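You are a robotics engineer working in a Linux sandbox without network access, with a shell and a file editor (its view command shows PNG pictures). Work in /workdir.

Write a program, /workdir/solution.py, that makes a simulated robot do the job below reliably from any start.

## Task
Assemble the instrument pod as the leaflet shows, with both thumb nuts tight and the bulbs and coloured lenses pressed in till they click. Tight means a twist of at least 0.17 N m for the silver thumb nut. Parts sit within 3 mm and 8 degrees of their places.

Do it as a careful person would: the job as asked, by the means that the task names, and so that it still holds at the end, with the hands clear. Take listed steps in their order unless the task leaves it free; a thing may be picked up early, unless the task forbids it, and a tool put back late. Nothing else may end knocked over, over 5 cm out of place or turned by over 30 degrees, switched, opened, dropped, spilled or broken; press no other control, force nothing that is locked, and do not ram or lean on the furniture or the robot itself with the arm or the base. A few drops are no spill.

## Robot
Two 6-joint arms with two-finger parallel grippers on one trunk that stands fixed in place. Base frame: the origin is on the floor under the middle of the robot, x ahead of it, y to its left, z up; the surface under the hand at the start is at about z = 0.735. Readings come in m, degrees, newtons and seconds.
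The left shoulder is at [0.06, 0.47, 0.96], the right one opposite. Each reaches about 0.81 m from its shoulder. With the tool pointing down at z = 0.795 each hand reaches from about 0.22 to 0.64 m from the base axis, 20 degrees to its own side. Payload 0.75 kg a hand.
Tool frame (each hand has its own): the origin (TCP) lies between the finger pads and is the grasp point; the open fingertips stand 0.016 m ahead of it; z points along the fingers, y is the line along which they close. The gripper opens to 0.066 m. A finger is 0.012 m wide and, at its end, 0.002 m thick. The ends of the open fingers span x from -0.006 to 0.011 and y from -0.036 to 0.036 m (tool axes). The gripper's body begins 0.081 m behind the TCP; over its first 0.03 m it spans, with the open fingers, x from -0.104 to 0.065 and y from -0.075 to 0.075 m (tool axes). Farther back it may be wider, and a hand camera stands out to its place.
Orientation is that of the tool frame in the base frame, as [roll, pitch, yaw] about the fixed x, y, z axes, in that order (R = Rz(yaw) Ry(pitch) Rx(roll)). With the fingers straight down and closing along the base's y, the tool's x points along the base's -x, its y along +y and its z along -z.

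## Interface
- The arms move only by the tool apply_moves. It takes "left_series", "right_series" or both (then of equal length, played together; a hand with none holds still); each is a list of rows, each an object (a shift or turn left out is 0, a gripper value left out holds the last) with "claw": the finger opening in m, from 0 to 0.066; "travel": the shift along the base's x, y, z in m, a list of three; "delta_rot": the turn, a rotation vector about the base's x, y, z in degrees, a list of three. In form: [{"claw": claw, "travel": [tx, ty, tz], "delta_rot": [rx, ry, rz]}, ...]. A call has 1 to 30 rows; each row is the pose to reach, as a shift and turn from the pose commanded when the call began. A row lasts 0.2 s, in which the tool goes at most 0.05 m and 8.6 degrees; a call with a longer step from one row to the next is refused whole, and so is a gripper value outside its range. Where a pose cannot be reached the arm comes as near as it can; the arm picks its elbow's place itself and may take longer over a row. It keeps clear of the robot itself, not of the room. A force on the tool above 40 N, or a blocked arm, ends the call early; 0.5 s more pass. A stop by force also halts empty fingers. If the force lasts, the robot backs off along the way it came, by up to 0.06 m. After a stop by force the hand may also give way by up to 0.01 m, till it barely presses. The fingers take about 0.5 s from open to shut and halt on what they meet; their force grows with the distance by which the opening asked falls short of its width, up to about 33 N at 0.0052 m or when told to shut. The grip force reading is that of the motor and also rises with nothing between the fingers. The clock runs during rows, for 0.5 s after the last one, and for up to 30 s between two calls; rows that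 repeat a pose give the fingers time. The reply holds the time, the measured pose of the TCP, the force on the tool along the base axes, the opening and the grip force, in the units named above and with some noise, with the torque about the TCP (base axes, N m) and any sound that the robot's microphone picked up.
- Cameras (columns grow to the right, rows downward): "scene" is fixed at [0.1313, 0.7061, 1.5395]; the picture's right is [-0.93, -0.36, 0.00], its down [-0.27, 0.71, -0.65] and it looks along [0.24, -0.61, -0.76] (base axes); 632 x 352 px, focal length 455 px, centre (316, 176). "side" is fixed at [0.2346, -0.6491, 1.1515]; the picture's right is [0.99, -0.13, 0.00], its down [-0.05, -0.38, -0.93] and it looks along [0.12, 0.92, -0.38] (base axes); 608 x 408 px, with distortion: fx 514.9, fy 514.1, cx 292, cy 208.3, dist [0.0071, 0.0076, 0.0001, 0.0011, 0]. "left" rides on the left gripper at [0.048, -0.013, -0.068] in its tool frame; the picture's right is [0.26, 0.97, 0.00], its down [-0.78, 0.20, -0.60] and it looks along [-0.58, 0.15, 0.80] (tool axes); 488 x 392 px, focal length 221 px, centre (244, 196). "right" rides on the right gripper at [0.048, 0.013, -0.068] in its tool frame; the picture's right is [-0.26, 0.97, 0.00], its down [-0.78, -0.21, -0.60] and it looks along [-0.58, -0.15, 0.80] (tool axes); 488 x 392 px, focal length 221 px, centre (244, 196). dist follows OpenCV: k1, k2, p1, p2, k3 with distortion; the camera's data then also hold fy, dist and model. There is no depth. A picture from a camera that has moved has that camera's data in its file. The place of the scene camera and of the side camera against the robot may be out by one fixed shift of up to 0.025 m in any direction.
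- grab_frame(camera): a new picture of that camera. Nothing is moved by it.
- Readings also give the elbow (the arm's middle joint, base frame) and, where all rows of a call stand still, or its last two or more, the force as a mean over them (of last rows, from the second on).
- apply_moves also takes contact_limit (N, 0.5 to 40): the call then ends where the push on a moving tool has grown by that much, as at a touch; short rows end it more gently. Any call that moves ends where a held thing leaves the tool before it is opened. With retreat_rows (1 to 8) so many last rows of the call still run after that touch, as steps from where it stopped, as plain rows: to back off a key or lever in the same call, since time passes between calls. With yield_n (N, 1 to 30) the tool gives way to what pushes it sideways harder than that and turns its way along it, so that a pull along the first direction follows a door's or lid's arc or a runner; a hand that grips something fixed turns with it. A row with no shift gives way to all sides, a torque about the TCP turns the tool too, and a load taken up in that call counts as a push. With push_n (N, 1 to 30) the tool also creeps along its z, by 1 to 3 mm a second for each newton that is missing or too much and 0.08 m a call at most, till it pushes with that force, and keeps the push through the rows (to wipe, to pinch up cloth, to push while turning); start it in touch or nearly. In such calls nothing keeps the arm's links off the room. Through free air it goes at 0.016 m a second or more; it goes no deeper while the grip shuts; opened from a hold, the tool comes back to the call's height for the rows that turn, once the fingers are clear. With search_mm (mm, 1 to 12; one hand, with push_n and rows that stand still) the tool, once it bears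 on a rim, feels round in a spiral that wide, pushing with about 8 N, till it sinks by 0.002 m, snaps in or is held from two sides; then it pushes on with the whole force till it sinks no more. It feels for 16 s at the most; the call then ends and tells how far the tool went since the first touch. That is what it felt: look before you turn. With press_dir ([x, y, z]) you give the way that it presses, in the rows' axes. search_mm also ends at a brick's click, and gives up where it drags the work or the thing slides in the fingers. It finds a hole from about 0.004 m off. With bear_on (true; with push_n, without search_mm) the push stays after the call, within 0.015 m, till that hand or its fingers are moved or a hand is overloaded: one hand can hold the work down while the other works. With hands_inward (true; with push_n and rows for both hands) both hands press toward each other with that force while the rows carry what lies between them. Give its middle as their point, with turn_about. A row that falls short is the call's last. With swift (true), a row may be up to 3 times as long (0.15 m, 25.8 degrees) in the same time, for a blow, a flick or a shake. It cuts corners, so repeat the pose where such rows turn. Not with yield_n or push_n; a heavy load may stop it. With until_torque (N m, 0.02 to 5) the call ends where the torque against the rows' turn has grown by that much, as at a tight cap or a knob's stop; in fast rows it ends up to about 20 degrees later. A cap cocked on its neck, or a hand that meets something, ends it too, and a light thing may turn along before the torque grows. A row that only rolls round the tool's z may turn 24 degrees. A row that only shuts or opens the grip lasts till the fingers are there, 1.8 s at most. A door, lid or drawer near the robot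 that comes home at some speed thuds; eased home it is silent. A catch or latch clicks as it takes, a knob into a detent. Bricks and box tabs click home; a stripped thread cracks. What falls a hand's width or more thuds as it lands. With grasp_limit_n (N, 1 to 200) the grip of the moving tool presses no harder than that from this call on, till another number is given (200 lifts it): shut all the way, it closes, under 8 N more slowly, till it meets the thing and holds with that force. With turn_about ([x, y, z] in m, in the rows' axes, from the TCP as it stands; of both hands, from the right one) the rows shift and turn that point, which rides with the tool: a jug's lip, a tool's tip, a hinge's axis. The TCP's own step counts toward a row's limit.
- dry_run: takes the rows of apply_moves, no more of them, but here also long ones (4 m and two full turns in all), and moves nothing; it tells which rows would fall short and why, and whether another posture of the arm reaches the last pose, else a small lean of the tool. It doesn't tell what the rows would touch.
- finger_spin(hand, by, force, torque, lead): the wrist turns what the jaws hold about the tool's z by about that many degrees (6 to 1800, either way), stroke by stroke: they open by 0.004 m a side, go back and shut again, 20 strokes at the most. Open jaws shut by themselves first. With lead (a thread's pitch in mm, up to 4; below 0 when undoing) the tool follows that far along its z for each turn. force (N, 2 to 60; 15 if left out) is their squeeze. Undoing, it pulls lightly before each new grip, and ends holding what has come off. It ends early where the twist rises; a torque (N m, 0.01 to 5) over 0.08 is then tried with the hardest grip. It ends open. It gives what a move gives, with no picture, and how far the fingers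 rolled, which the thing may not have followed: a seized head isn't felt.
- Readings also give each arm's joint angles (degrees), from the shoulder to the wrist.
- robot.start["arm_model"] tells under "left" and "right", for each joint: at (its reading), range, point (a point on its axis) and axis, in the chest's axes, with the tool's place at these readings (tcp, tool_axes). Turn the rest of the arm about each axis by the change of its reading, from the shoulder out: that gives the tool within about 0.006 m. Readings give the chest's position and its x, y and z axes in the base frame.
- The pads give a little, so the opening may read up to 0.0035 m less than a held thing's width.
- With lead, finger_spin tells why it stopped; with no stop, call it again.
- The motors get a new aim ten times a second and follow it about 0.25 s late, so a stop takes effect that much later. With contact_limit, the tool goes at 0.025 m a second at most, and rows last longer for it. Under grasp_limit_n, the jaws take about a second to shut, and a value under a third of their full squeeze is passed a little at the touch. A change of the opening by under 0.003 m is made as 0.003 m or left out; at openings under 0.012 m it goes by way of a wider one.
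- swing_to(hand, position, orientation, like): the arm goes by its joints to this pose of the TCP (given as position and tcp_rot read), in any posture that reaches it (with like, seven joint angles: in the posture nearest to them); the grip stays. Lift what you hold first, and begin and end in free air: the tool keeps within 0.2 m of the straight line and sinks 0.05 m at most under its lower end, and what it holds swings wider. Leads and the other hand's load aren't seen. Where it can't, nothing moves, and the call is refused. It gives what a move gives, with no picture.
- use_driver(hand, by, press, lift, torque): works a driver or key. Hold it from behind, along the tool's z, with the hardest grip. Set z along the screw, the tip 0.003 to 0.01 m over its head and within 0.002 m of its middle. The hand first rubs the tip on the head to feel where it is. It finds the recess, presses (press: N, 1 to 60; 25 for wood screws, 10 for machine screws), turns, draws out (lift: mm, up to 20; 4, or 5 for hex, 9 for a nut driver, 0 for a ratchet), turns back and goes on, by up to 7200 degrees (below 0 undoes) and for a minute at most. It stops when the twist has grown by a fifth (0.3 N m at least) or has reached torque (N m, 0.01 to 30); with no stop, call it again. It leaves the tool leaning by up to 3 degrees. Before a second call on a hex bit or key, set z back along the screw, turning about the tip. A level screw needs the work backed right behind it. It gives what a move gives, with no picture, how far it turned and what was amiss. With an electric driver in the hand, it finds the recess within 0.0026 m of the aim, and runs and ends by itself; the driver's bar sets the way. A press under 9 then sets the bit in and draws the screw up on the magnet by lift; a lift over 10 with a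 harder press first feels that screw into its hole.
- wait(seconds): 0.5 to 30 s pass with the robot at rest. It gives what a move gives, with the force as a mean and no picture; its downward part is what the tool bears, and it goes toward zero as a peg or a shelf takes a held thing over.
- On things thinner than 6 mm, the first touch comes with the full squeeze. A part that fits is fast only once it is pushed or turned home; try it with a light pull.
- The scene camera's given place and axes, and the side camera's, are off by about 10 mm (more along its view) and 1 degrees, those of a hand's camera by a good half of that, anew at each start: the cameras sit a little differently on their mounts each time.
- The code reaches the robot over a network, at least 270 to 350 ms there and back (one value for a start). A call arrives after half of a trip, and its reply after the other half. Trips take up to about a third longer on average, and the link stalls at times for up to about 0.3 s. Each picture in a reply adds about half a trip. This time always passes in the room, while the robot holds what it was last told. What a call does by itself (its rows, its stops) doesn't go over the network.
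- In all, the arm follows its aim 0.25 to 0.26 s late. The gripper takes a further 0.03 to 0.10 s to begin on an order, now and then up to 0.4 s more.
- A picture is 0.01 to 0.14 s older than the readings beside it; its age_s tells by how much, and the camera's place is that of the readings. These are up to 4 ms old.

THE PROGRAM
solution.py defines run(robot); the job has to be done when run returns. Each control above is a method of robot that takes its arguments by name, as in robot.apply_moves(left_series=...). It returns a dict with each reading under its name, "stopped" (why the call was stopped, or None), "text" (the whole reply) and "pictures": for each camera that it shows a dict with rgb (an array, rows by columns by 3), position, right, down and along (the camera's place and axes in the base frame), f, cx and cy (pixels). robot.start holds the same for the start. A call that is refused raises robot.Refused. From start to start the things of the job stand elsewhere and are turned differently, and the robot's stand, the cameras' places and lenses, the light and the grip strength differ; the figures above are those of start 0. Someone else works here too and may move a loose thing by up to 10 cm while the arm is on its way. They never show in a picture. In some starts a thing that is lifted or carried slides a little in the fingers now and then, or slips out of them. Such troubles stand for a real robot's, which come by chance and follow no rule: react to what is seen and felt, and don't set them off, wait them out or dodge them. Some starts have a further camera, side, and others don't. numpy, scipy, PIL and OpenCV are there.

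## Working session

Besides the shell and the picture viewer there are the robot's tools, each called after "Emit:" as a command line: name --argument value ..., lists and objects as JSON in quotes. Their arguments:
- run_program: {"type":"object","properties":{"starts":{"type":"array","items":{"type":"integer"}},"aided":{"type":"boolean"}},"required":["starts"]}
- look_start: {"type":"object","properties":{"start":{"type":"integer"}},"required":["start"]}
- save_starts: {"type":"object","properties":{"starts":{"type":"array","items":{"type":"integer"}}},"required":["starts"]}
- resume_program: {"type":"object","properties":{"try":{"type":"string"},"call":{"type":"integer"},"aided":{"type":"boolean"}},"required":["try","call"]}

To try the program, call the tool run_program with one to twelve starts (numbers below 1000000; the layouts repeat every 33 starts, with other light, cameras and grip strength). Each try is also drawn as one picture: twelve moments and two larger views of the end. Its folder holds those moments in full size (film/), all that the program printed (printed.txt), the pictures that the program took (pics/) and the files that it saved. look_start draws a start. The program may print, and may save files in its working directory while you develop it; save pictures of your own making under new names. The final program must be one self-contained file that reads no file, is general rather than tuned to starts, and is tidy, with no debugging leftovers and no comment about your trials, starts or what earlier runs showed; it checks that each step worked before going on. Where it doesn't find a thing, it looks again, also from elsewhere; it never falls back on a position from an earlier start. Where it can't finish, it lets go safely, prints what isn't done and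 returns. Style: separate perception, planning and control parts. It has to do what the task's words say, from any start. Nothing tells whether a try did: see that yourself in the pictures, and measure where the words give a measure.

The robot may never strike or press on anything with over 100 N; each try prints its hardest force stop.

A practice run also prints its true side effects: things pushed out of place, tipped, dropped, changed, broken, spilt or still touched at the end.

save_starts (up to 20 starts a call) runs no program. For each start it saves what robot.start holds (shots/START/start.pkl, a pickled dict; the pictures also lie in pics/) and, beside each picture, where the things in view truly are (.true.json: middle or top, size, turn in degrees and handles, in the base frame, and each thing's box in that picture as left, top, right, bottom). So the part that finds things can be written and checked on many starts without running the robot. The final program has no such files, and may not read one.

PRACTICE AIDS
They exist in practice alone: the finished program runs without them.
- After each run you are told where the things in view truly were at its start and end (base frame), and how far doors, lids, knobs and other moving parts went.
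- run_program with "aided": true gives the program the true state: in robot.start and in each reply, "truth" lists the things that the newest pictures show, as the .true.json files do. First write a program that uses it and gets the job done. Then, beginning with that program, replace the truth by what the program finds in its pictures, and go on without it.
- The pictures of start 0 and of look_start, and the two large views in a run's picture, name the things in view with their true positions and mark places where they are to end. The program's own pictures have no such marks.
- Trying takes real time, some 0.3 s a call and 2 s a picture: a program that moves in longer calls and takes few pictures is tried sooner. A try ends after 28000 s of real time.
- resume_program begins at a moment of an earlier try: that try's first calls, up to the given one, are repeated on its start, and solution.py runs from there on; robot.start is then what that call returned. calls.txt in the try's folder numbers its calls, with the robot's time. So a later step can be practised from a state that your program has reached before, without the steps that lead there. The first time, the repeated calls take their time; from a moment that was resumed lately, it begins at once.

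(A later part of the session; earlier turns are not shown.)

```bash
cd /workdir; ls; wc -l src/*.py
```

```text
D.pkl
D2.pkl
M.pkl
M2.pkl
RUNS.pkl
S.pkl
__pycache__
a.py
an1.py
an2.py
an3.py
an4.py
an5.py
b.py
ba.py
ba2.py
build.py
core.py
devkit.py
dv.py
ed.py
fing.py
fing2.py
lib0.py
m1.py
m2.py
m3.py
m4.py
m5.py
m6.py
m7.py
m8.py
m9.py
mont.py
pics
runs
shots
solution.py
src
src_017
start0
sv.py
t1.py
t2.py
truth.py
v
vis0.py
x1.py
x2.py
x3.py
x4.py
x5.py
x6.py
   181 src/a_geometry.py
   175 src/b_edges.py
   105 src/c_shapes.py
   238 src/d_calibration.py
   478 src/e_parts.py
   396 src/f_planning.py
   239 src/g_control.py
   435 src/h_task.py
  2247 total
```

```bash
cd /workdir; cat src/h_task.py
```

```text
# ======================================================================================
# The job: getting to know the arms and the table
# ======================================================================================

FIRST_LOOKS = ((-0.12, 0.16, 0.33, 0, -10), (0.03, 0.16, 0.33, 0, 0), (0.16, 0.16, 0.33, 0, 15))
SURVEY = ((0.15, 0.27, 0.25, 0, 20), (0.03, 0.15, 0.22, -60, 20), (-0.04, 0.3, 0.22, -95, 0), (0, 0.08, 0.2, -150, -40),
          (-0.1, 0.02, 0.25, -20, 10), (-0.08, 0.22, 0.22, 0, 20), (0.12, 0.1, 0.24, 0, 35), (0.03, 0.15, 0.22, 60, 20),
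          (0.06, 0.33, 0.22, 95, 0), (0, 0.08, 0.2, 150, -40))
POD_IN_VIEW = 60
STOCK = {FASCIA: 1, GAUGES[0]: 1, GAUGES[1]: 1, BULB: 3, NUT: 2, **{kind: 1 for kind in LENSES.values()}}


def tour(arm, looks, swerve=0):
    """Pictures of the arm's half of the table, each with the joint readings."""
    for x, y, distance, yaw, tilt in looks:
        view = arm.look_at([x, y * SIDE[arm.hand], 0], distance, yaw + swerve, tilt)
        if view:
            yield view, arm.q


def calibrate(arm, swerve):
    """Learns the arm's and its camera's errors from pictures of the board, and returns those pictures."""
    calibration = arm.calibration = Calibration(arm.hand, arm.calibration.nominal_mount, arm.calibration.rough_base)
    shots = list(tour(arm, FIRST_LOOKS, swerve))

    def posed():
        return [View(v.rgb, v.focal, v.centre, calibration.tool(q) @ calibration.mount(), v.hidden) for v, q in shots]

    def learn(k):
        reaches = (20, 14, 10, 7, 5, 3, 2, 2) if len(calibration.sightings) < 7 else (7, 5, 3, 2, 2)
        fit = fit_camera(posed()[k], np.eye(4), spread(20 * MM, 4 * DEG), reaches)
        if fit.share > 0.6:
            calibration.add(shots[k][1], fit)

    first = shots[0][0]
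    fingers = View(np.max([v.rgb for v, _ in shots], 0), first.focal, first.centre, calibration.mount())
    mount = fit_mount(fingers, arm.opening)
    calibration.add(None, mount)
    board = find_board(posed())
    if mount.share < 0.7 or board is None:
        raise Failed(f"the {arm.hand} camera did not make out the fingers and the board")
    calibration.rough_base = inv(board) @ calibration.rough_base
    for k in np.roll(range(len(shots)), -1):
        learn(k)
    if len(calibration.sightings) < 3:
        raise Failed(f"the {arm.hand} camera's pictures did not match the board")
    for shot in tour(arm, SURVEY, swerve):
        shots.append(shot)
        learn(-1)
    if (np.linalg.norm(calibration.errors(calibration.x), axis=1) < 8).sum() < 9:
        raise Failed(f"the {arm.hand} arm could not be calibrated")
    views = posed()
    gain = (WOOD / wood_colour(views)).astype(np.float32)
    arm.white_balance = arm.white_balance * gain
    return [View(v.rgb * gain, v.focal, v.centre, v.pose, v.hidden) for v in views]


def persist(tries, action):
    """Calls action(attempt) until it works."""
    for attempt in range(tries):
        try:
            return action(attempt)
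        except Failed as trouble:
            if attempt == tries - 1:
                raise
            print(f"Trying again: {trouble}")


class Bench:
    """Both arms and the scene: finds parts, picks them up and sets them down."""

    def __init__(self, robot):
        self.link = Link(robot)
        self.arms = [Arm(self.link, hand) for hand in SIDE]
        self.scene = Scene()

    def use(self, arm):
        """Gets the other arm out of the way."""
        for other in self.arms:
            if other is not arm:
                other.park()
        return arm

    def nearest(self, point):
        return min(self.arms, key=lambda arm: np.linalg.norm(arm.calibration.shoulder() - point))

    def survey(self):
        views = []
        for arm in self.arms:
            views += persist(4, lambda attempt: calibrate(self.use(arm), (0, 20, -20, 35)[attempt]))
        if not self.scene.see_pod(best_views(views, 0 * Z, 4)):
            self.find_pod(self.nearest(0 * Z))
        self.scene.take_stock(views, STOCK)

    def search(self, kind, around=None):
        """Looks for a missing part: first around a place, then over the whole table, and from other sides."""
        rounds = [[(self.nearest(around), around, yaw, 10) for yaw in (0, 60, -60)]] if around is not None else []
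        for yaw, tilt in ((0, 10), (50, 20)):
            rounds.append([(arm, (x, y * SIDE[arm.hand], 0), yaw, tilt) for arm in self.arms
                           for x, y in ((-0.1, 0.07), (0.02, 0.05), (0.15, 0.1), (0.15, 0.3), (-0.08, 0.3))])
        for looks in rounds:
            views = [self.use(arm).look_at(target, 0.25, yaw, tilt) for arm, target, yaw, tilt in looks]
            views = [v for v in views if v]
            for inside_pod in (False, True) if views else ():
                self.scene.take_stock(views, {kind: STOCK[kind]}, inside_pod)
                if sum(p.kind is kind for p in self.scene.parts) == STOCK[kind]:
                    return

    def find_pod(self, arm):
        """Looks for the pod from above when it is not where it was."""
        views = []
        for yaw, tilt in ((0, 10), (50, 20), (-50, 20)):
            views += filter(None, [self.use(arm).look_at(self.scene.pod[:3, 3], 0.27, yaw, tilt)])
            if views and self.scene.see_pod(views, rough_pod(views, self.scene.fitted(FASCIA))):
                return
        raise Failed("the pod was not found")

    def watch_pod(self, arm):
        """Updates the held part's pose and, as far as the hand's camera sees it past that part, the pod's."""
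        view = arm.look()
        self.check_hold(arm, view)
        if arm.held.kind is FASCIA:
            if not self.scene.dials_in_place(view):
                raise Failed("the pod has moved")
        elif self.scene.shows_pod(view) >= POD_IN_VIEW and not self.scene.see_pod([view]):
            arm.rise()
            self.find_pod(arm)

    def sight_pod(self, arm, tool):
        """Measures the pod from where the hand will be when it holds the fascia, which hides the pod."""
        arm.hover(tool)
        if not self.scene.see_pod([arm.look()]):
            self.find_pod(arm)
            raise Failed("the pod has moved")

    def lose(self, part):
        """Forgets where a part was and looks for it."""
        self.scene.parts.remove(part)
        self.search(part.kind, part.middle * (1, 1, 0))

    def inspect(self, arm, part):
        """Takes a close look at a loose part from two sides and updates its pose. Returns the pictures."""
        kind, views = part.kind, []
        distance = 0.15 + 1.2 * min(kind.radius, 0.06)
        for looks in (((0, 0), (55, 20)), ((-55, 20),)):
            views += filter(None, [self.use(arm).look_at(part.middle, distance, *look) for look in looks])
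            if not views:
                continue
            found = [refine(views, kind, part.pose, False)]
            if part.steady:
                found.append(refine(views, kind, settled(kind, part.pose[None], self.scene.floor_for(part))[0], True))
            found.append(find_fascia(views) if kind is FASCIA else recognise(views, kind, part.middle, self.scene.floor_for(part), 5))
            best = max(found, key=lambda s: s.score)
            if best.score > (0.72 if len(views) < 3 else 0.55):
                part.pose, part.steady = best.pose, best.steady
                return views
        self.lose(part)
        raise Failed(f"the {kind.name} was not where it had been")

    def plan(self, part, seat, bias=0.0, held=False):
        return plan_transfer([arm.calibration for arm in self.arms], part.kind, part.pose, self.scene.pod @ seat,
                             obstacles_for(self.scene, part), bias, held)

    def prepare(self, part, seat):
        """Has the part inspected by the arm that is to pick it up. Returns the plan and the pictures."""
        try:
            hand = self.plan(part, seat).hand
        except Failed:
            hand = self.arms.index(self.nearest(part.middle))
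        for loyalty in (0.7, 10):
            views = self.inspect(self.arms[hand], part)
            transfer = self.plan(part, seat, loyalty * (np.arange(2) != hand)[:, None])
            if transfer.hand == hand:
                return transfer, views
            hand = transfer.hand
        raise Failed(f"neither hand can take the {part.kind.name}")

    def pick(self, part, transfer, views):
        arm, kind = self.arms[transfer.hand], part.kind
        grip = HANDLING[kind].grips[transfer.grip]
        arm.hover(transfer.start @ grip)
        arm.line(shift((0.012 + 0.5 * kind.height) * Z) @ transfer.start @ grip)
        view = arm.look()
        if kind.fit([view], transfer.start, resting_prior(part.steady), (6, 4, 3, 2, 2)).share < 0.4:
            raise Failed(f"the {kind.name} has moved")
        part.pose = kind.fit([*views, view], transfer.start, resting_prior(part.steady)).pose
        arm.settle(part.pose @ grip, 1.3 * MM, 0.005)
        arm.grip(0)
        if not arm.holds(kind):
            arm.grip(transfer.opening)
            raise Failed(f"the fingers did not shut on the {kind.name} as they should")
        pose = inv(arm.pose) @ part.pose
        arm.held = Part(kind, shift((inv(grip) - pose)[1, 3] * Y) @ pose)
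        arm.taken_at = arm.pose, transfer.opening
        arm.rise()
        self.check_hold(arm, arm.look())

    def check_hold(self, arm, view):
        """Makes sure that the part is between the fingers, and updates its pose there."""
        if not arm.holds(arm.held.kind):
            raise Failed(f"the {arm.held.kind.name} is no longer held")
        arm.held.pose = see_held(view, arm.calibration.mount(), arm.held, arm.opening).pose

    def let_go(self, arm, part, opening):
        part.pose = arm.pose @ arm.held.pose
        arm.grip(opening)
        arm.held = None
        arm.rise()

    def set_down(self, arm, part, transfer):
        arm.hover(transfer.goal @ inv(arm.held.pose))
        self.check_hold(arm, arm.look())
        pose = transfer.goal @ inv(arm.held.pose)
        arm.line(shift(0.008 * Z) @ pose)
        arm.line(shift(-1.5 * MM * Z) @ pose, 0.003)
        self.let_go(arm, part, transfer.release)
        part.pose, part.steady = transfer.goal, True

    def bring(self, part, seat):
        """Brings a part over its seat, by way of the board if need be. Returns the arm that holds it and the plan."""
        for _ in range(5):
            transfer, views = self.prepare(part, seat)
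            arm, planned = self.arms[transfer.hand], self.scene.pod
            arm.grip(transfer.opening)
            if transfer.final and part.kind is FASCIA:
                self.sight_pod(arm, transfer.goal @ HANDLING[FASCIA].grips[transfer.grip])
            self.pick(part, transfer, views)
            for _ in range(3):
                if not transfer.final:
                    break
                arm.hover(transfer.goal @ inv(arm.held.pose))
                self.watch_pod(arm)
                if np.linalg.norm(gap(planned, self.scene.pod) * (1, 1, 1, 0.1, 0.1, 0.1)) < 0.008:
                    transfer.goal = inv(planned) @ transfer.goal
                    return arm, transfer
                bias = np.full((2, len(HANDLING[part.kind].grips)), np.inf)
                bias[transfer.hand, transfer.grip] = 0
                transfer, planned = self.plan(part, seat, bias, held=True), self.scene.pod
            if transfer.final:
                break
            self.set_down(arm, part, transfer)
        raise Failed(f"the {part.kind.name} could not be brought to the pod")

    def empty_hands(self, part):
        """Leaves both hands empty and in free air. A part that is still held is put back where it was taken."""
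        for arm in self.arms:
            if arm.held:
                arm.grip(0)
            if arm.held and not arm.holds(part.kind):
                part.pose, arm.held = arm.pose @ arm.held.pose, None
                arm.rise()
                arm.grip(MAX_OPENING)
                self.lose(part)
            arm.rise()
            if arm.held:
                tool, opening = arm.taken_at
                arm.hover(tool)
                arm.line(shift(0.008 * Z) @ tool)
                arm.line(tool, 0.003)
                self.let_go(arm, part, opening)


# ======================================================================================
# The job: fitting the parts
# ======================================================================================

@dataclass
class Seat:
    """Where a part belongs in the pod's frame, and the heights above that (mm) at which it enters and is in."""
    kind: Kind
    place: tuple
    mouth: float
    inside: float
    clicks: bool = False

    @property
    def pose(self):
        return shift(np.array(self.place) * MM)


THREAD = 5.5
SEATS = [*(Seat(BULB, (x, y, 4.5), 6, 3.8, True) for x, y in SOCKETS),
         *(Seat(kind, (0, ring[0], POD_FLOOR), 9, 2.2) for kind, ring in zip(GAUGES, GAUGE_RINGS)),
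         Seat(FASCIA, (0, 0, POD_RIM), 17, 2.5),
         *(Seat(NUT, (x, y, COVER + THREAD), STUD_TOP - COVER - THREAD, 4) for x, y in STUDS),
         *(Seat(LENSES[tint], (x, BAR[1], POD_RIM + BAR_TOP - 6.5), 6.5, 4.3, True)
           for tint, (x, _) in COLLARS.items())]
NUDGES = np.array([(0, 0), (0, 0), (1, 0), (-1, 0), (0, 1), (0, -1), (1, 1), (-1, -1), (1, -1), (-1, 1)]) * 1.5 * MM
KEY_TURNS = np.array([0, 5, -5, 10, -10]) * DEG
BRACE_PUSH = 7


class Assembly(Bench):
    """Fits the parts in the leaflet's order."""

    def height(self, arm, goal):
        """How far (mm) the held part is above its goal."""
        return ((arm.pose @ arm.held.pose)[2, 3] - goal[2, 3]) / MM

    def descend(self, arm, seat, goal, tool):
        """Lowers the held part stage by stage, pushing lightly on what stops it. Returns the height it gets to."""
        stages = [1.5] if seat.clicks else np.linspace(seat.mouth - 3, 0, 1 + int(seat.mouth / 5))
        for stage in stages:
            pose = shift(stage * MM * Z) @ tool
            arm.line(pose, 0.002)
            if stage == stages[-1] or self.height(arm, goal) > stage + 1.5:
                arm.push(pose, 0, 3)
                if self.height(arm, goal) > stage + 1.8:
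                    break
        return self.height(arm, goal)

    def enter(self, arm, seat, spun):
        """Lowers the held part into its seat, aiming anew until it goes in. Returns the tool's pose at the seat."""
        misses = key_misses = 0
        while misses < len(NUDGES) and key_misses < len(KEY_TURNS):
            arm.line(shift((seat.mouth + 10) * MM * Z) @ self.scene.pod @ spun @ inv(arm.held.pose))
            self.watch_pod(arm)
            goal = shift([*NUDGES[misses], 0]) @ self.scene.pod_as_seen @ spun @ turn(2, KEY_TURNS[key_misses])
            tool = goal @ inv(arm.held.pose)
            if np.linalg.norm(gap(arm.pose, tool)[:2]) > 0.012:
                raise Failed("the pod has moved")
            arm.settle(shift((seat.mouth + 3.5) * MM * Z) @ tool, np.array([0.7, 0.7, 1.5]) * MM)
            height = self.descend(arm, seat, goal, tool)
            if height < seat.inside:
                return tool
            if seat.kind in GAUGES and height < 5.5:
                key_misses += 1
            else:
                misses += 1
        raise Failed(f"the {seat.kind.name} would not go into its place")

    def press(self, arm, tool):
        """Pushes harder and harder until the part clicks. Says whether it did."""
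        force = 3
        while force < 32 and "snap" not in self.link.sounds and arm.push(tool, force, force + 3):
            force += 3
        arm.ease(force)
        return "snap" in self.link.sounds

    def place(self, arm, part, seat, transfer):
        for _ in range(2):
            self.link.sounds.clear()
            tool = self.enter(arm, seat, transfer.goal)
            if self.press(arm, tool) if seat.clicks else not arm.ease(3):
                return self.let_go(arm, part, transfer.release)
        raise Failed(f"the {part.kind.name} did not click")

    def sits(self, view, part):
        """Whether a picture shows the pod with the part in its seat."""
        if not self.scene.see_pod([view]):
            return False
        kind, seat = part.kind, self.scene.pod_as_seen @ part.seat
        if kind is FASCIA:
            return abs(seat[2, 3] - POD_RIM * MM) < 3.5 * MM and seat[2, 2] > np.cos(2 * DEG)
        if kind is BULB or kind in LENSES.values():
            return stands_at(view, kind, seat)
        sighting = refine([view], kind, seat, True)
        error = abs(untwist(sighting.pose @ inv(seat), carry(seat, kind.middle)))
        return (sighting.score > 0.45 and error[:3].max() < 4 * MM and error[3:5].max() < 5 * DEG
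                and (kind is NUT or error[5] < 7 * DEG))

    def confirm(self, arm, part, seat):
        """Counts a part as fitted if a fresh picture shows it in its seat; else looks for it."""
        part.seat = seat
        for yaw in (0, 50, -50):
            view = self.use(arm).look_at(part.middle, 0.19, yaw, 15)
            if view and self.sits(view, part) and "pop" not in self.link.sounds:
                return
        part.seat = None
        self.lose(part)
        raise Failed(f"the {part.kind.name} did not stay in its place")

    def fit(self, seat):
        if not self.scene.loose(seat.kind):
            self.search(seat.kind)
        if not self.scene.loose(seat.kind):
            raise Failed(f"no {seat.kind.name} was found")
        part = min(self.scene.loose(seat.kind),
                   key=lambda p: np.linalg.norm(p.middle - carry(self.scene.pod, seat.pose[:3, 3])))
        try:
            arm, transfer = self.bring(part, seat.pose)
            self.place(arm, part, seat, transfer)
        except Failed:
            persist(3, lambda _: self.empty_hands(part))
            raise
        self.confirm(arm, part, seat.pose)
        return part

    def tighten(self, nut):
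        """One hand turns a nut down its stud while the other keeps the pod from turning along."""
        home = shift([*nut.seat[:2, 3], COVER * MM])
        team = plan_teamwork([arm.calibration for arm in self.arms], self.scene.pod, (self.scene.pod @ home)[:3, 3],
                             obstacles_for(self.scene, None))
        if team is None:
            raise Failed("the hands cannot both get to the pod")
        arm, helper = self.arms[team.hand], self.arms[1 - team.hand]
        self.use(arm).grip(TURNING_OPENING)
        arm.hover(team.tool)
        helper.grip(0)
        helper.hover(team.brace)
        try:
            helper.line(shift(6 * MM * Z) @ team.brace)
            helper.line(team.brace, 0.003)
            helper.push(team.brace, 0, BRACE_PUSH)
            fit = NUT.fit([arm.look()], nut.pose, spread(3 * MM, 0.3 * DEG), (6, 4, 3, 2, 2))
            if fit.share < 0.45:
                raise Failed("the thumb nut is not on its stud")
            tool = arm.calibration.tool(stroke_postures(arm.calibration, [*fit.pose[:2, 3], COVER * MM])[0])
            arm.settle(tool, 0.8 * MM)
            self.run_down(arm, helper, tool)
        finally:
            arm.grip(TURNING_OPENING, grasp_limit_n=200)
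            arm.rise()
            helper.ease(BRACE_PUSH)
            helper.rise()
            helper.grip(MAX_OPENING)
        nut.seat = home

    def run_down(self, arm, helper, tool):
        pass

    def build(self):
        self.survey()
        for seat in SEATS:
            part = persist(5, lambda _: self.fit(seat))
            if seat.kind is NUT:
                persist(3, lambda _: self.tighten(part))
        for arm in self.arms:
            arm.park()


def run(robot):
    Assembly(robot).build()
```

```bash
cd /workdir; cat src/g_control.py; cat x4.py; cat x6.py; cat build.py
```

```text
# ======================================================================================
# Control: the arms
# ======================================================================================

class Link:
    """The robot, its latest readings, and the sounds that it has heard."""

    def __init__(self, robot):
        self.robot, self.reply = robot, robot.start
        self.sounds = []

    def call(self, control, **arguments):
        try:
            self.reply = getattr(self.robot, control)(**arguments)
        except self.robot.Refused as refusal:
            raise Failed(f"{control} was refused: {refusal}") from None
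        for line in self.reply["text"].splitlines():
            if line.startswith("heard:"):
                self.sounds += line[len("heard:"):].replace(",", " ").split()
        return self.reply


def camera_pose(picture):
    U, _, V = np.linalg.svd(np.array([picture["right"], picture["down"], picture["along"]]).T)
    T = shift(picture["position"])
    T[:3, :3] = U @ V
    return T


def sag(hand, q):
    """How far the arm's weight draws each joint from its command."""
    L = weight_levers(hand, q)
    return np.array([0, 1.63 * L[0] + 1.76 * L[1], 2.0 * L[2], 3.5 * L[3], 1.95 * L[4], 0]) * DEG


def slack(hand, q):
    """How far a joint's command has to lead before the joint overcomes its friction."""
    return np.array([0.28, 0.1 + 1.365 * abs(weight_levers(hand, q)[1]), 0.42, 0.12, 0.11, 0.26]) * DEG


STIFFNESS = np.array([95, 240, 240, 50, 88, 20])
NO_LOAD = np.zeros((0, 3))


class Arm:
    """One arm, moved in true world poses: makes up for its calibration errors, sag and friction."""
    ROW_SHIFT, ROW_TURN, ROWS = 0.047, 8.2 * DEG, 30

    def __init__(self, link, hand):
        self.link, self.hand = link, hand
        start = read_pose(link.reply, hand)
        self.calibration = Calibration(hand, inv(start) @ camera_pose(link.reply["pictures"][hand]), USUAL_BASE)
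        self.white_balance = np.ones(3)
        self.aim = None
        self.held = None
        self.taken_at = None
        self.parked = False

    @property
    def q(self):
        return read_joints(self.link.reply, self.hand)

    @property
    def pose(self):
        return self.calibration.tool(self.q)

    @property
    def bend(self):
        return 1 if self.calibration.wrist_bend(self.q) >= 0 else -1

    @property
    def opening(self):
        return self.link.reply[self.hand + "_gripper_width"]

    @property
    def load(self):
        """The corners of the held part in the tool frame."""
        return carry(self.held.pose, self.held.kind.corners) if self.held else NO_LOAD

    @property
    def twist(self):
        """The torque with which the hand turns clockwise, seen from above; it includes the wrist's friction."""
        return self.link.reply[self.hand + "_ft_torque"][2]

    def holds(self, kind):
        return -5 * MM < self.opening - HANDLING[kind].width < 2.5 * MM

    def look(self):
        picture = self.link.robot.grab_frame(camera=self.hand)["pictures"][self.hand]
        view = View((picture["rgb"] * self.white_balance).astype(np.float32), picture["f"],
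                    np.array([picture["cx"], picture["cy"]]) - 0.5, self.calibration.mount())
        view.hidden = hidden_by_hand(view, self.opening, self.held)
        view.pose = self.pose @ view.pose
        return view

    def holding(self, q, push=0.0):
        """The command that holds the joints at q while the fingertips bear their load and push down."""
        force = ((HANDLING[self.held.kind].weight if self.held else 0) - push) * Z
        true = q + self.calibration.offsets(q, self.calibration.x)
        tips = carry(forward(self.hand, true), FINGERTIPS - 2 * MM * Z)
        return q - sag(self.hand, q) + force @ jacobian(self.hand, true, tips)[:3] / STIFFNESS

    def jump(self, command):
        """Sends one joint command, which also makes the commanded pose known."""
        T, like = forward(self.hand, command), np.zeros(7)
        like[READ_INDEX] = command * READ_SIGN[self.hand] / DEG
        self.link.call("swing_to", hand=self.hand, position=T[:3, 3].tolist(), like=like.tolist(),
                       orientation=Rotation.from_matrix(T[:3, :3]).as_euler("xyz", degrees=True).tolist())
        self.aim = None if self.link.reply["stopped"] else T
        if self.aim is None:
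            raise Failed(f"the {self.hand} arm was stopped on its way: {self.link.reply['stopped']}")

    def command(self, commands, claw=None, row_turn=ROW_TURN, **options):
        """Sends joint commands as rows, with further rows wherever a step would be too long."""
        if self.aim is None:
            self.jump(self.holding(self.q))
        poses = [self.aim]
        for T in forward(self.hand, np.array(commands)):
            step, last = gap(poses[-1], T), poses[-1]
            n = int(max(np.linalg.norm(step[:3]) / self.ROW_SHIFT, np.linalg.norm(step[3:]) / row_turn)) + 1
            poses += [blend(last, T, (k + 1) / n) for k in range(n)]
        for batch in np.array_split(np.array(poses[1:]), (len(poses) - 2) // self.ROWS + 1):
            steps = [gap(self.aim, T) for T in batch]
            rows = [{"travel": s[:3].tolist(), "delta_rot": (s[3:] / DEG).tolist()} for s in steps]
            if claw is not None:
                rows = [{**row, "claw": float(claw)} for row in rows]
            reply = self.link.call("apply_moves", **{self.hand + "_series": rows}, **options)
            self.aim = None if reply["stopped"] or "out of reach" in reply["text"] else batch[-1]
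            if self.aim is None:
                return False
        return True

    def follow(self, path, claw=None, dwell=1, **options):
        """Leads the joints along a path of readings, ahead of their friction, and lets them rest at its end."""
        path = np.vstack([self.q, path])
        heading = np.zeros(6)
        commands = []
        for before, q in zip(path, path[1:]):
            heading = np.where(abs(q - before) > 0.004 * DEG, np.sign(q - before), heading)
            commands.append(self.holding(q) + heading * slack(self.hand, q))
        commands += commands[-1:] * dwell + [self.holding(path[-1])]
        return self.command(commands, claw, **options)

    def line(self, goal, step=0.012, claw=None, **options):
        """Moves the tool along a straight line, with a slow end."""
        start = self.pose
        way = gap(start, goal)
        rows = int(max(np.linalg.norm(way[:3]) / step, np.linalg.norm(way[3:]) / (5 * DEG))) + 1
        share = np.r_[np.linspace(0, 1 - 0.25 / rows, rows + 1)[1:], 1]
        path = self.calibration.joints(np.array([blend(start, goal, t) for t in share]), self.bend)
        if np.isnan(path).any():
            raise Failed(f"the {self.hand} arm cannot reach that far")
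        if not self.follow(path, claw, **options):
            raise Failed(f"the {self.hand} arm fell short: {self.link.reply['stopped'] or 'out of reach'}")

    def swing(self, *stops):
        """Goes through free air, straight in joint space from stop to stop.

        With a load the robot swings the wrist only on one side of straight, so rows take it across.
        """
        self.parked = False
        for stop in stops:
            start = self.q
            if self.held and start[4] * stop[4] < 0:
                self.follow(np.linspace(start, stop, 4)[1:])
                continue
            for q in np.linspace(start, stop, 2 + int(abs(stop - start).max() / (100 * DEG)))[1:]:
                self.jump(self.holding(q) + np.sign(stop - start) * slack(self.hand, q))

    def route(self, q):
        other = next(hand for hand in SIDE if hand != self.hand)
        return route(self.calibration, self.q, q, self.opening, self.load,
                     arm_balls(other, read_joints(self.link.reply, other)))

    def travel(self, q):
        stops = self.route(q)
        if stops is None:
            raise Failed(f"the {self.hand} arm has no free way")
        self.swing(*stops)

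    def hover(self, pose):
        """Travels to the safe height over a pose, in the posture that suits that pose."""
        q, cost = postures(self.calibration, pose[None], APPROACH)
        bend = 1 if self.calibration.wrist_bend(q[0]) >= 0 else -1
        q = self.calibration.joints(overhead(pose, self.opening, self.load), bend)
        if np.isnan(q).any():
            raise Failed(f"the {self.hand} arm cannot reach that far")
        self.travel(q)

    def rise(self):
        """Lifts the hand straight up to the safe height."""
        if lowest(self.pose, self.opening, self.load) < SAFE_HEIGHT - 3 * MM:
            self.line(shift(3 * MM * Z) @ overhead(self.pose, self.opening, self.load))

    def park(self):
        if not self.parked:
            self.travel(inverse(self.hand, tool_pose([0.3, 0.44 * SIDE[self.hand], 1.05], 0, 0)))
            self.parked = True

    def look_at(self, target, distance, yaw=0, tilt=0):
        """A picture of a place from about the given direction (degrees), or None if the arm can't get there."""
        for q in viewpoints(self.calibration, self.q, np.asarray(target, float), distance, yaw * DEG, tilt * DEG,
                            self.opening, self.load):
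            stops = self.route(q)
            if stops:
                self.swing(*stops)
                return self.look()
        return None

    def settle(self, goal, within, step=0.004, tries=3):
        """Goes to a pose, and corrects while the tool is farther off than within along the world's axes."""
        for _ in range(tries):
            self.line(goal, step)
            if np.all(abs(gap(goal, self.pose)[:3]) < within):
                break

    def push(self, pose, start, end):
        """Holds the tool to a pose while its downward push goes from one force to another."""
        q = self.calibration.joints(pose, self.bend)
        forces = np.linspace(start, end, 2 + int(abs(end - start) / 2.5))[1:]
        return self.command([self.holding(q, force) for force in (*forces, end)])

    def ease(self, force):
        """Takes a push off without pulling."""
        for less in (force / 3, 1):
            if less < force:
                self.push(self.pose, force, less)
                force = less

    def roll(self, pose, angle, push=0.0, step=8 * DEG, **options):
        """Holds the tool to a pose, pushing down, while the last joint goes to an angle."""
        q, start = self.calibration.joints(pose, self.bend), self.q[5]
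        angles = np.linspace(start, angle, 2 + int(abs(angle - start) / step))
        return self.command([self.holding(np.r_[q[:5], a], push) for a in angles], row_turn=step + DEG, **options)

    def grip(self, opening, **options):
        self.link.call("apply_moves", **{self.hand + "_series": [{"claw": float(opening)}]}, **options)
def wrap_(owner,name,before=None,after=None):
    f=getattr(owner,name) if not isinstance(owner,dict) else owner[name]
    def g(*a,**k):
        if before: before(*a,**k)
        try: r=f(*a,**k)
        except Failed as e:
            if name in('plan','inspect','enter','fit'): log('  FAILED in',name,e)
            raise
        if after: after(r,*a,**k)
        return r
    if isinstance(owner,dict): owner[name]=g
    else: setattr(owner,name,g)
G=globals();ST={}
def fmt(x,n=1): return '['+' '.join('%.*f'%(n,v) for v in np.ravel(x))+']'
def tell(name):
    spy=ST['spy']
    if not any('board' in t['name'] for t in spy.things.values()) or not spy.find('pod back'): return
    pod=spy.find('pod back')[0];W=inv(level([*pod[0][:2],0],pod[1]+90*DEG))
    log('  truth',*['%s %s t%s y%.0f;'%(t['name'].split()[-1],fmt(carry(W,p)/MM,0),t['tilt'],wrap(y+yaw_of(W)+90*DEG)/DEG) for p,y,t in spy.find(name.split()[-1] if 'lens' not in name and 'gauge' not in name else name.split()[0],True) if np.linalg.norm(carry(W,p)[:2]*[2,1])<.14 and kind_of(t['name'])],'pod',fmt(pod[0][:2]/MM,0),'%.0f'%(pod[1]/DEG+90))
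def tilts(tr,K): return '%.0f/%.0f'%tuple(np.arccos(np.clip(-T[2,2],-1,1))/DEG*np.sign(-T[2,0]+1e-6) for T in(tr.start@HANDLING[K].grips[tr.grip],tr.goal@HANDLING[K].grips[tr.grip]))
wrap_(G,'calibrate',after=lambda r,arm,s:(log('calibrated',arm.hand,len(r),fmt(np.linalg.norm(arm.calibration.errors(arm.calibration.x),axis=1),0)),ST.setdefault('survey',[]).extend(pack(v,h=arm.hand) for v in r)))
wrap_(Scene,'take_stock',after=lambda r,s,*a:log('stock',*['%s%s t%.0f'%(p.kind.name[:5],fmt(p.middle/MM,0),np.arccos(np.clip(p.pose[2,2],-1,1))/DEG) for p in s.loose()]))
_fs=fit_shape
def fit_shape(views,edges_for,pose,*a):
    f=_fs(views,edges_for,pose,*a);ST['fit']=(f,edges_for,pose,views);return f
def pod_seen(r,s,views,*a):
    f,ef,p,_=ST['fit'];mark(ef(views[-1],f.pose,2).points);log('  pod %.2f/%d'%(f.share,f.good),fmt(gap(p,f.pose)/U6))
wrap_(Scene,'see_pod',after=pod_seen)
def dials_seen(r,s,view):
    f,ef,p,_=ST['fit'];log('  dials',r,'%.2f/%d'%(f.share,f.good),fmt(gap(p,f.pose)/U6))
wrap_(Scene,'dials_in_place',after=dials_seen)
_refine=refine
def refine(views,kind,pose,steady):
    s=_refine(views,kind,pose,steady);ST.setdefault('ref',[]).append(s)
    if sys._getframe(1).f_code.co_name=='sits': mark(kind.edges(views[-1],s.pose,2).points);log('  sits score %.2f'%s.score,fmt(untwist(s.pose@inv(pose),carry(pose,kind.middle))/U6))
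    return s
_kf=Kind.fit
def kf(kind,views,pose,*a):
    f=_kf(kind,views,pose,*a);by=sys._getframe(1).f_code.co_name
    if by in('pick','tighten') and len(views)==1: mark(kind.edges(views[-1],f.pose,2).points);log('  %s share %.2f'%(by,f.share),fmt(untwist(f.pose@inv(pose),carry(pose,kind.middle))/U6))
    return f
Kind.fit=kf
wrap_(Assembly,'sits',after=lambda r,job,v,part:(log('  sits',r),tell(part.kind.name)))
def inspected(r,b,arm,part):
    for k,v in enumerate(r): mark(part.kind.edges(v,part.pose,2).points,k-len(r))
    log('  inspect',part.kind.name,arm.hand,fmt(part.middle/MM,0),*['%.2f/t%.0f%s'%(s.score,np.arccos(np.clip(s.pose[2,2],-1,1))/DEG,'' if s.steady else 'u') for s in sorted(ST['ref'],key=lambda s:-s.score)[:5]],'views',len(r))
wrap_(Bench,'inspect',before=lambda *a:ST.update(ref=[]),after=inspected)
def held_seen(f,view,mount,held,opening):
    w=View(view.rgb,view.focal,view.centre,mount);mark(carry(view.pose@inv(mount),held.kind.edges(w,f.pose,2,finger_solids(opening)).points))
    log('  held %.2f/%d'%(f.share,f.good),fmt(untwist(f.pose@inv(held.pose),held.middle)/U6),'open %.1f'%(opening/MM))
wrap_(G,'see_held',after=held_seen)
wrap_(Bench,'pick',before=lambda b,p,tr,v:log('PICK',p.kind.name,b.arms[tr.hand].hand,'final' if tr.final else 'relay',tilts(tr,p.kind),'cost %.1f open %.0f/%.0f'%(tr.cost,tr.opening/MM,tr.release/MM)))
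wrap_(Bench,'plan');wrap_(Assembly,'enter');wrap_(Assembly,'fit',before=lambda b,s:log('SEAT',s.kind.name,s.place))
wrap_(Arm,'settle',after=lambda r,arm,goal,*a,**k:log('  settle',fmt(gap(goal,arm.pose)/U6)))
wrap_(Arm,'push',after=lambda r,arm,pose,a,b:log('  push %.0f'%b,fmt(gap(pose,arm.pose)/U6),fmt(arm.link.reply[arm.hand+'_ft_force'],0)))
wrap_(Assembly,'descend',after=lambda r,b,arm,*a:(log('  height %.1f'%r),arm.look(),tell(arm.held.kind.name)))
wrap_(Bench,'lose',before=lambda b,p:log('LOSE',p.kind.name,fmt(p.middle/MM,0)))
wrap_(G,'plan_teamwork',after=lambda t,*a:log('TEAM',t and (t.hand,'%.1f'%t.cost,fmt(carry(t.brace,FINGERTIPS)/MM,0))))
def print(*a): log('PRINT',*a)
exec(open('/workdir/x6.py').read())
KINDS={k.name:k for k in STOCK}
def checkpoint(job,n):
    return dict(n=n,call=len(CALLS),reply={k:v for k,v in job.link.reply.items() if k!='pictures'},arms=[(a.calibration.x,a.calibration.rough_base,a.calibration.nominal_mount,a.white_balance,a.aim,a.parked) for a in job.arms],pod=job.scene.pod,parts=[(p.kind.name,p.pose,p.steady,p.seat) for p in job.scene.parts])
def restore(spy,ck):
    job=Assembly.__new__(Assembly);job.link=Link(spy);job.link.reply=ck['reply'];job.scene=Scene();job.scene.pod=job.scene.pod_as_seen=ck['pod'];job.arms=[]
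    job.scene.parts=[Part(KINDS[n],*r) for n,*r in ck['parts']];CALLS.extend([('',{},{})]*ck['call'])
    for h,(x,rb,nm,wb,aim,parked) in zip(SIDE,ck['arms']):
        a=Arm.__new__(Arm);a.link,a.hand,a.calibration,a.white_balance,a.aim,a.held,a.parked=job.link,h,Calibration(h,nm,rb),wb,aim,None,parked;a.calibration.x=x;a.taken_at=None;job.arms.append(a)
    return job
def run(robot):
    spy=ST['spy']=Spy(robot);CK=[]
    if RESUME: ck=[c for c in pickle.load(open('/workdir/runs/%s/V.pkl'%RESUME[0],'rb'))['CK'] if c['n']==RESUME[1]][0];job=restore(spy,ck)
    else: job=Assembly(spy)
    def save(): dump(CK=CK,survey=ST.get('survey'),things=[(t['name'],p,y,t) for p,y,t in spy.find('')] if spy.things and not RESUME else [],cal=[(a.calibration.x,a.calibration.rough_base,a.calibration.nominal_mount) for a in job.arms],scene=(job.scene.pod,[(p.kind.name,p.pose,p.steady,p.seat) for p in job.scene.parts]))
    try:
        if not RESUME: job.survey()
        for n,seat in enumerate(SEATS):
            if n in SKIPS.get(START,SKIP) or (RESUME and n<ck['n']): continue
            CK.append(checkpoint(job,n));log('CK',n)
            try:
                part=persist(TRIES,lambda _: job.fit(seat))
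                if seat.kind is NUT: persist(2,lambda _: job.tighten(part))
            except Failed as e:
                log('GAVE UP',n,e)
                if n==5: break
        for arm in job.arms: arm.park()
    except Exception: log(traceback.format_exc()[-900:])
    log('END cpu %.0f'%time.process_time(),'fitted',len(job.scene.fitted()));save()
import os;START=int(os.getcwd().split('start')[-1]);RESUME=None;SKIP=();SKIPS={};TRIES=3
def nut_yaw(arm,what):
    R=arm.link.reply;h=arm.hand;t=arm.twist;q=arm.q[5]/DEG;z=arm.pose[2,3]/MM;w=arm.opening/MM;arm.look();spy=ST['spy'];pod=spy.find('pod back')[0]
    n=min(spy.find('nut',True),key=lambda n:np.linalg.norm(n[0]-arm.pose[:3,3]));y=wrap(n[1]-pod[1])/DEG
    log('  NUT',what,'q %.1f z %.1f tz %.2f w %.1f g %.0f'%(q,z,t,w,R[h+'_grip_force']),fmt(R[h+'_ft_force'],0),'| yaw %.0f z %.0f pod %.0f'%(y,n[0][2]/MM,pod[1]/DEG+90),fmt(pod[0][:2]/MM,0));return y
def run_down(job,arm,helper,tool):
    second=len(job.scene.fitted(NUT))>1;log('  brace',fmt(carry(helper.pose,FINGERTIPS)/MM),fmt(helper.link.reply[helper.hand+'_ft_force'],0))
    def regrip(force):
        arm.grip(TURNING_OPENING);arm.roll(tool,-STROKE,0,22*DEG);arm.grip(0,grasp_limit_n=force)
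    arm.grip(0,grasp_limit_n=7);y=nut_yaw(arm,'start')
    for k in range(10):
        ok=arm.roll(tool,STROKE,2);y0,y=y,nut_yaw(arm,'light %d %s'%(k,ok))
        if abs(wrap((y-y0)*DEG))<4*DEG and k>3: break
        regrip(7)
    if not second:
        for force in (12,18):
            regrip(force);arm.roll(tool,arm.q[5]+60*DEG,2);nut_yaw(arm,'grip %d'%force)
        for lim in (.15,.25,.35,.5):
            regrip(200);ok=arm.roll(tool,arm.q[5]+60*DEG,2,2*DEG,until_torque=lim);nut_yaw(arm,'until %.2f %s'%(lim,ok))
        regrip(200)
        for k in range(3): arm.roll(tool,arm.q[5]+40*DEG,2);nut_yaw(arm,'full')
        arm.link.call('wait',seconds=2);nut_yaw(arm,'waited')
    else:
        helper.ease(BRACE_PUSH);helper.line(shift(.025*Z)@helper.pose)
        for push in (3,12,20,27):
            regrip(200);arm.push(tool,0,push);arm.roll(tool,arm.q[5]+16*DEG,push);nut_yaw(arm,'single %d'%push);arm.ease(push)
Assembly.run_down=run_down
import glob,sys
code=''.join(open(f).read() for f in sorted(glob.glob('/workdir/src/[a-z]_*.py')))
open('/workdir/core.py','w').write(code)
if len(sys.argv)>1: open('/workdir/solution.py','w').write(code if sys.argv[1]=='final' else code+'\n'+open('/workdir/devkit.py').read()+'\n'+open(sys.argv[1]).read()+'\n'.join(sys.argv[2:])+'\n')
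```

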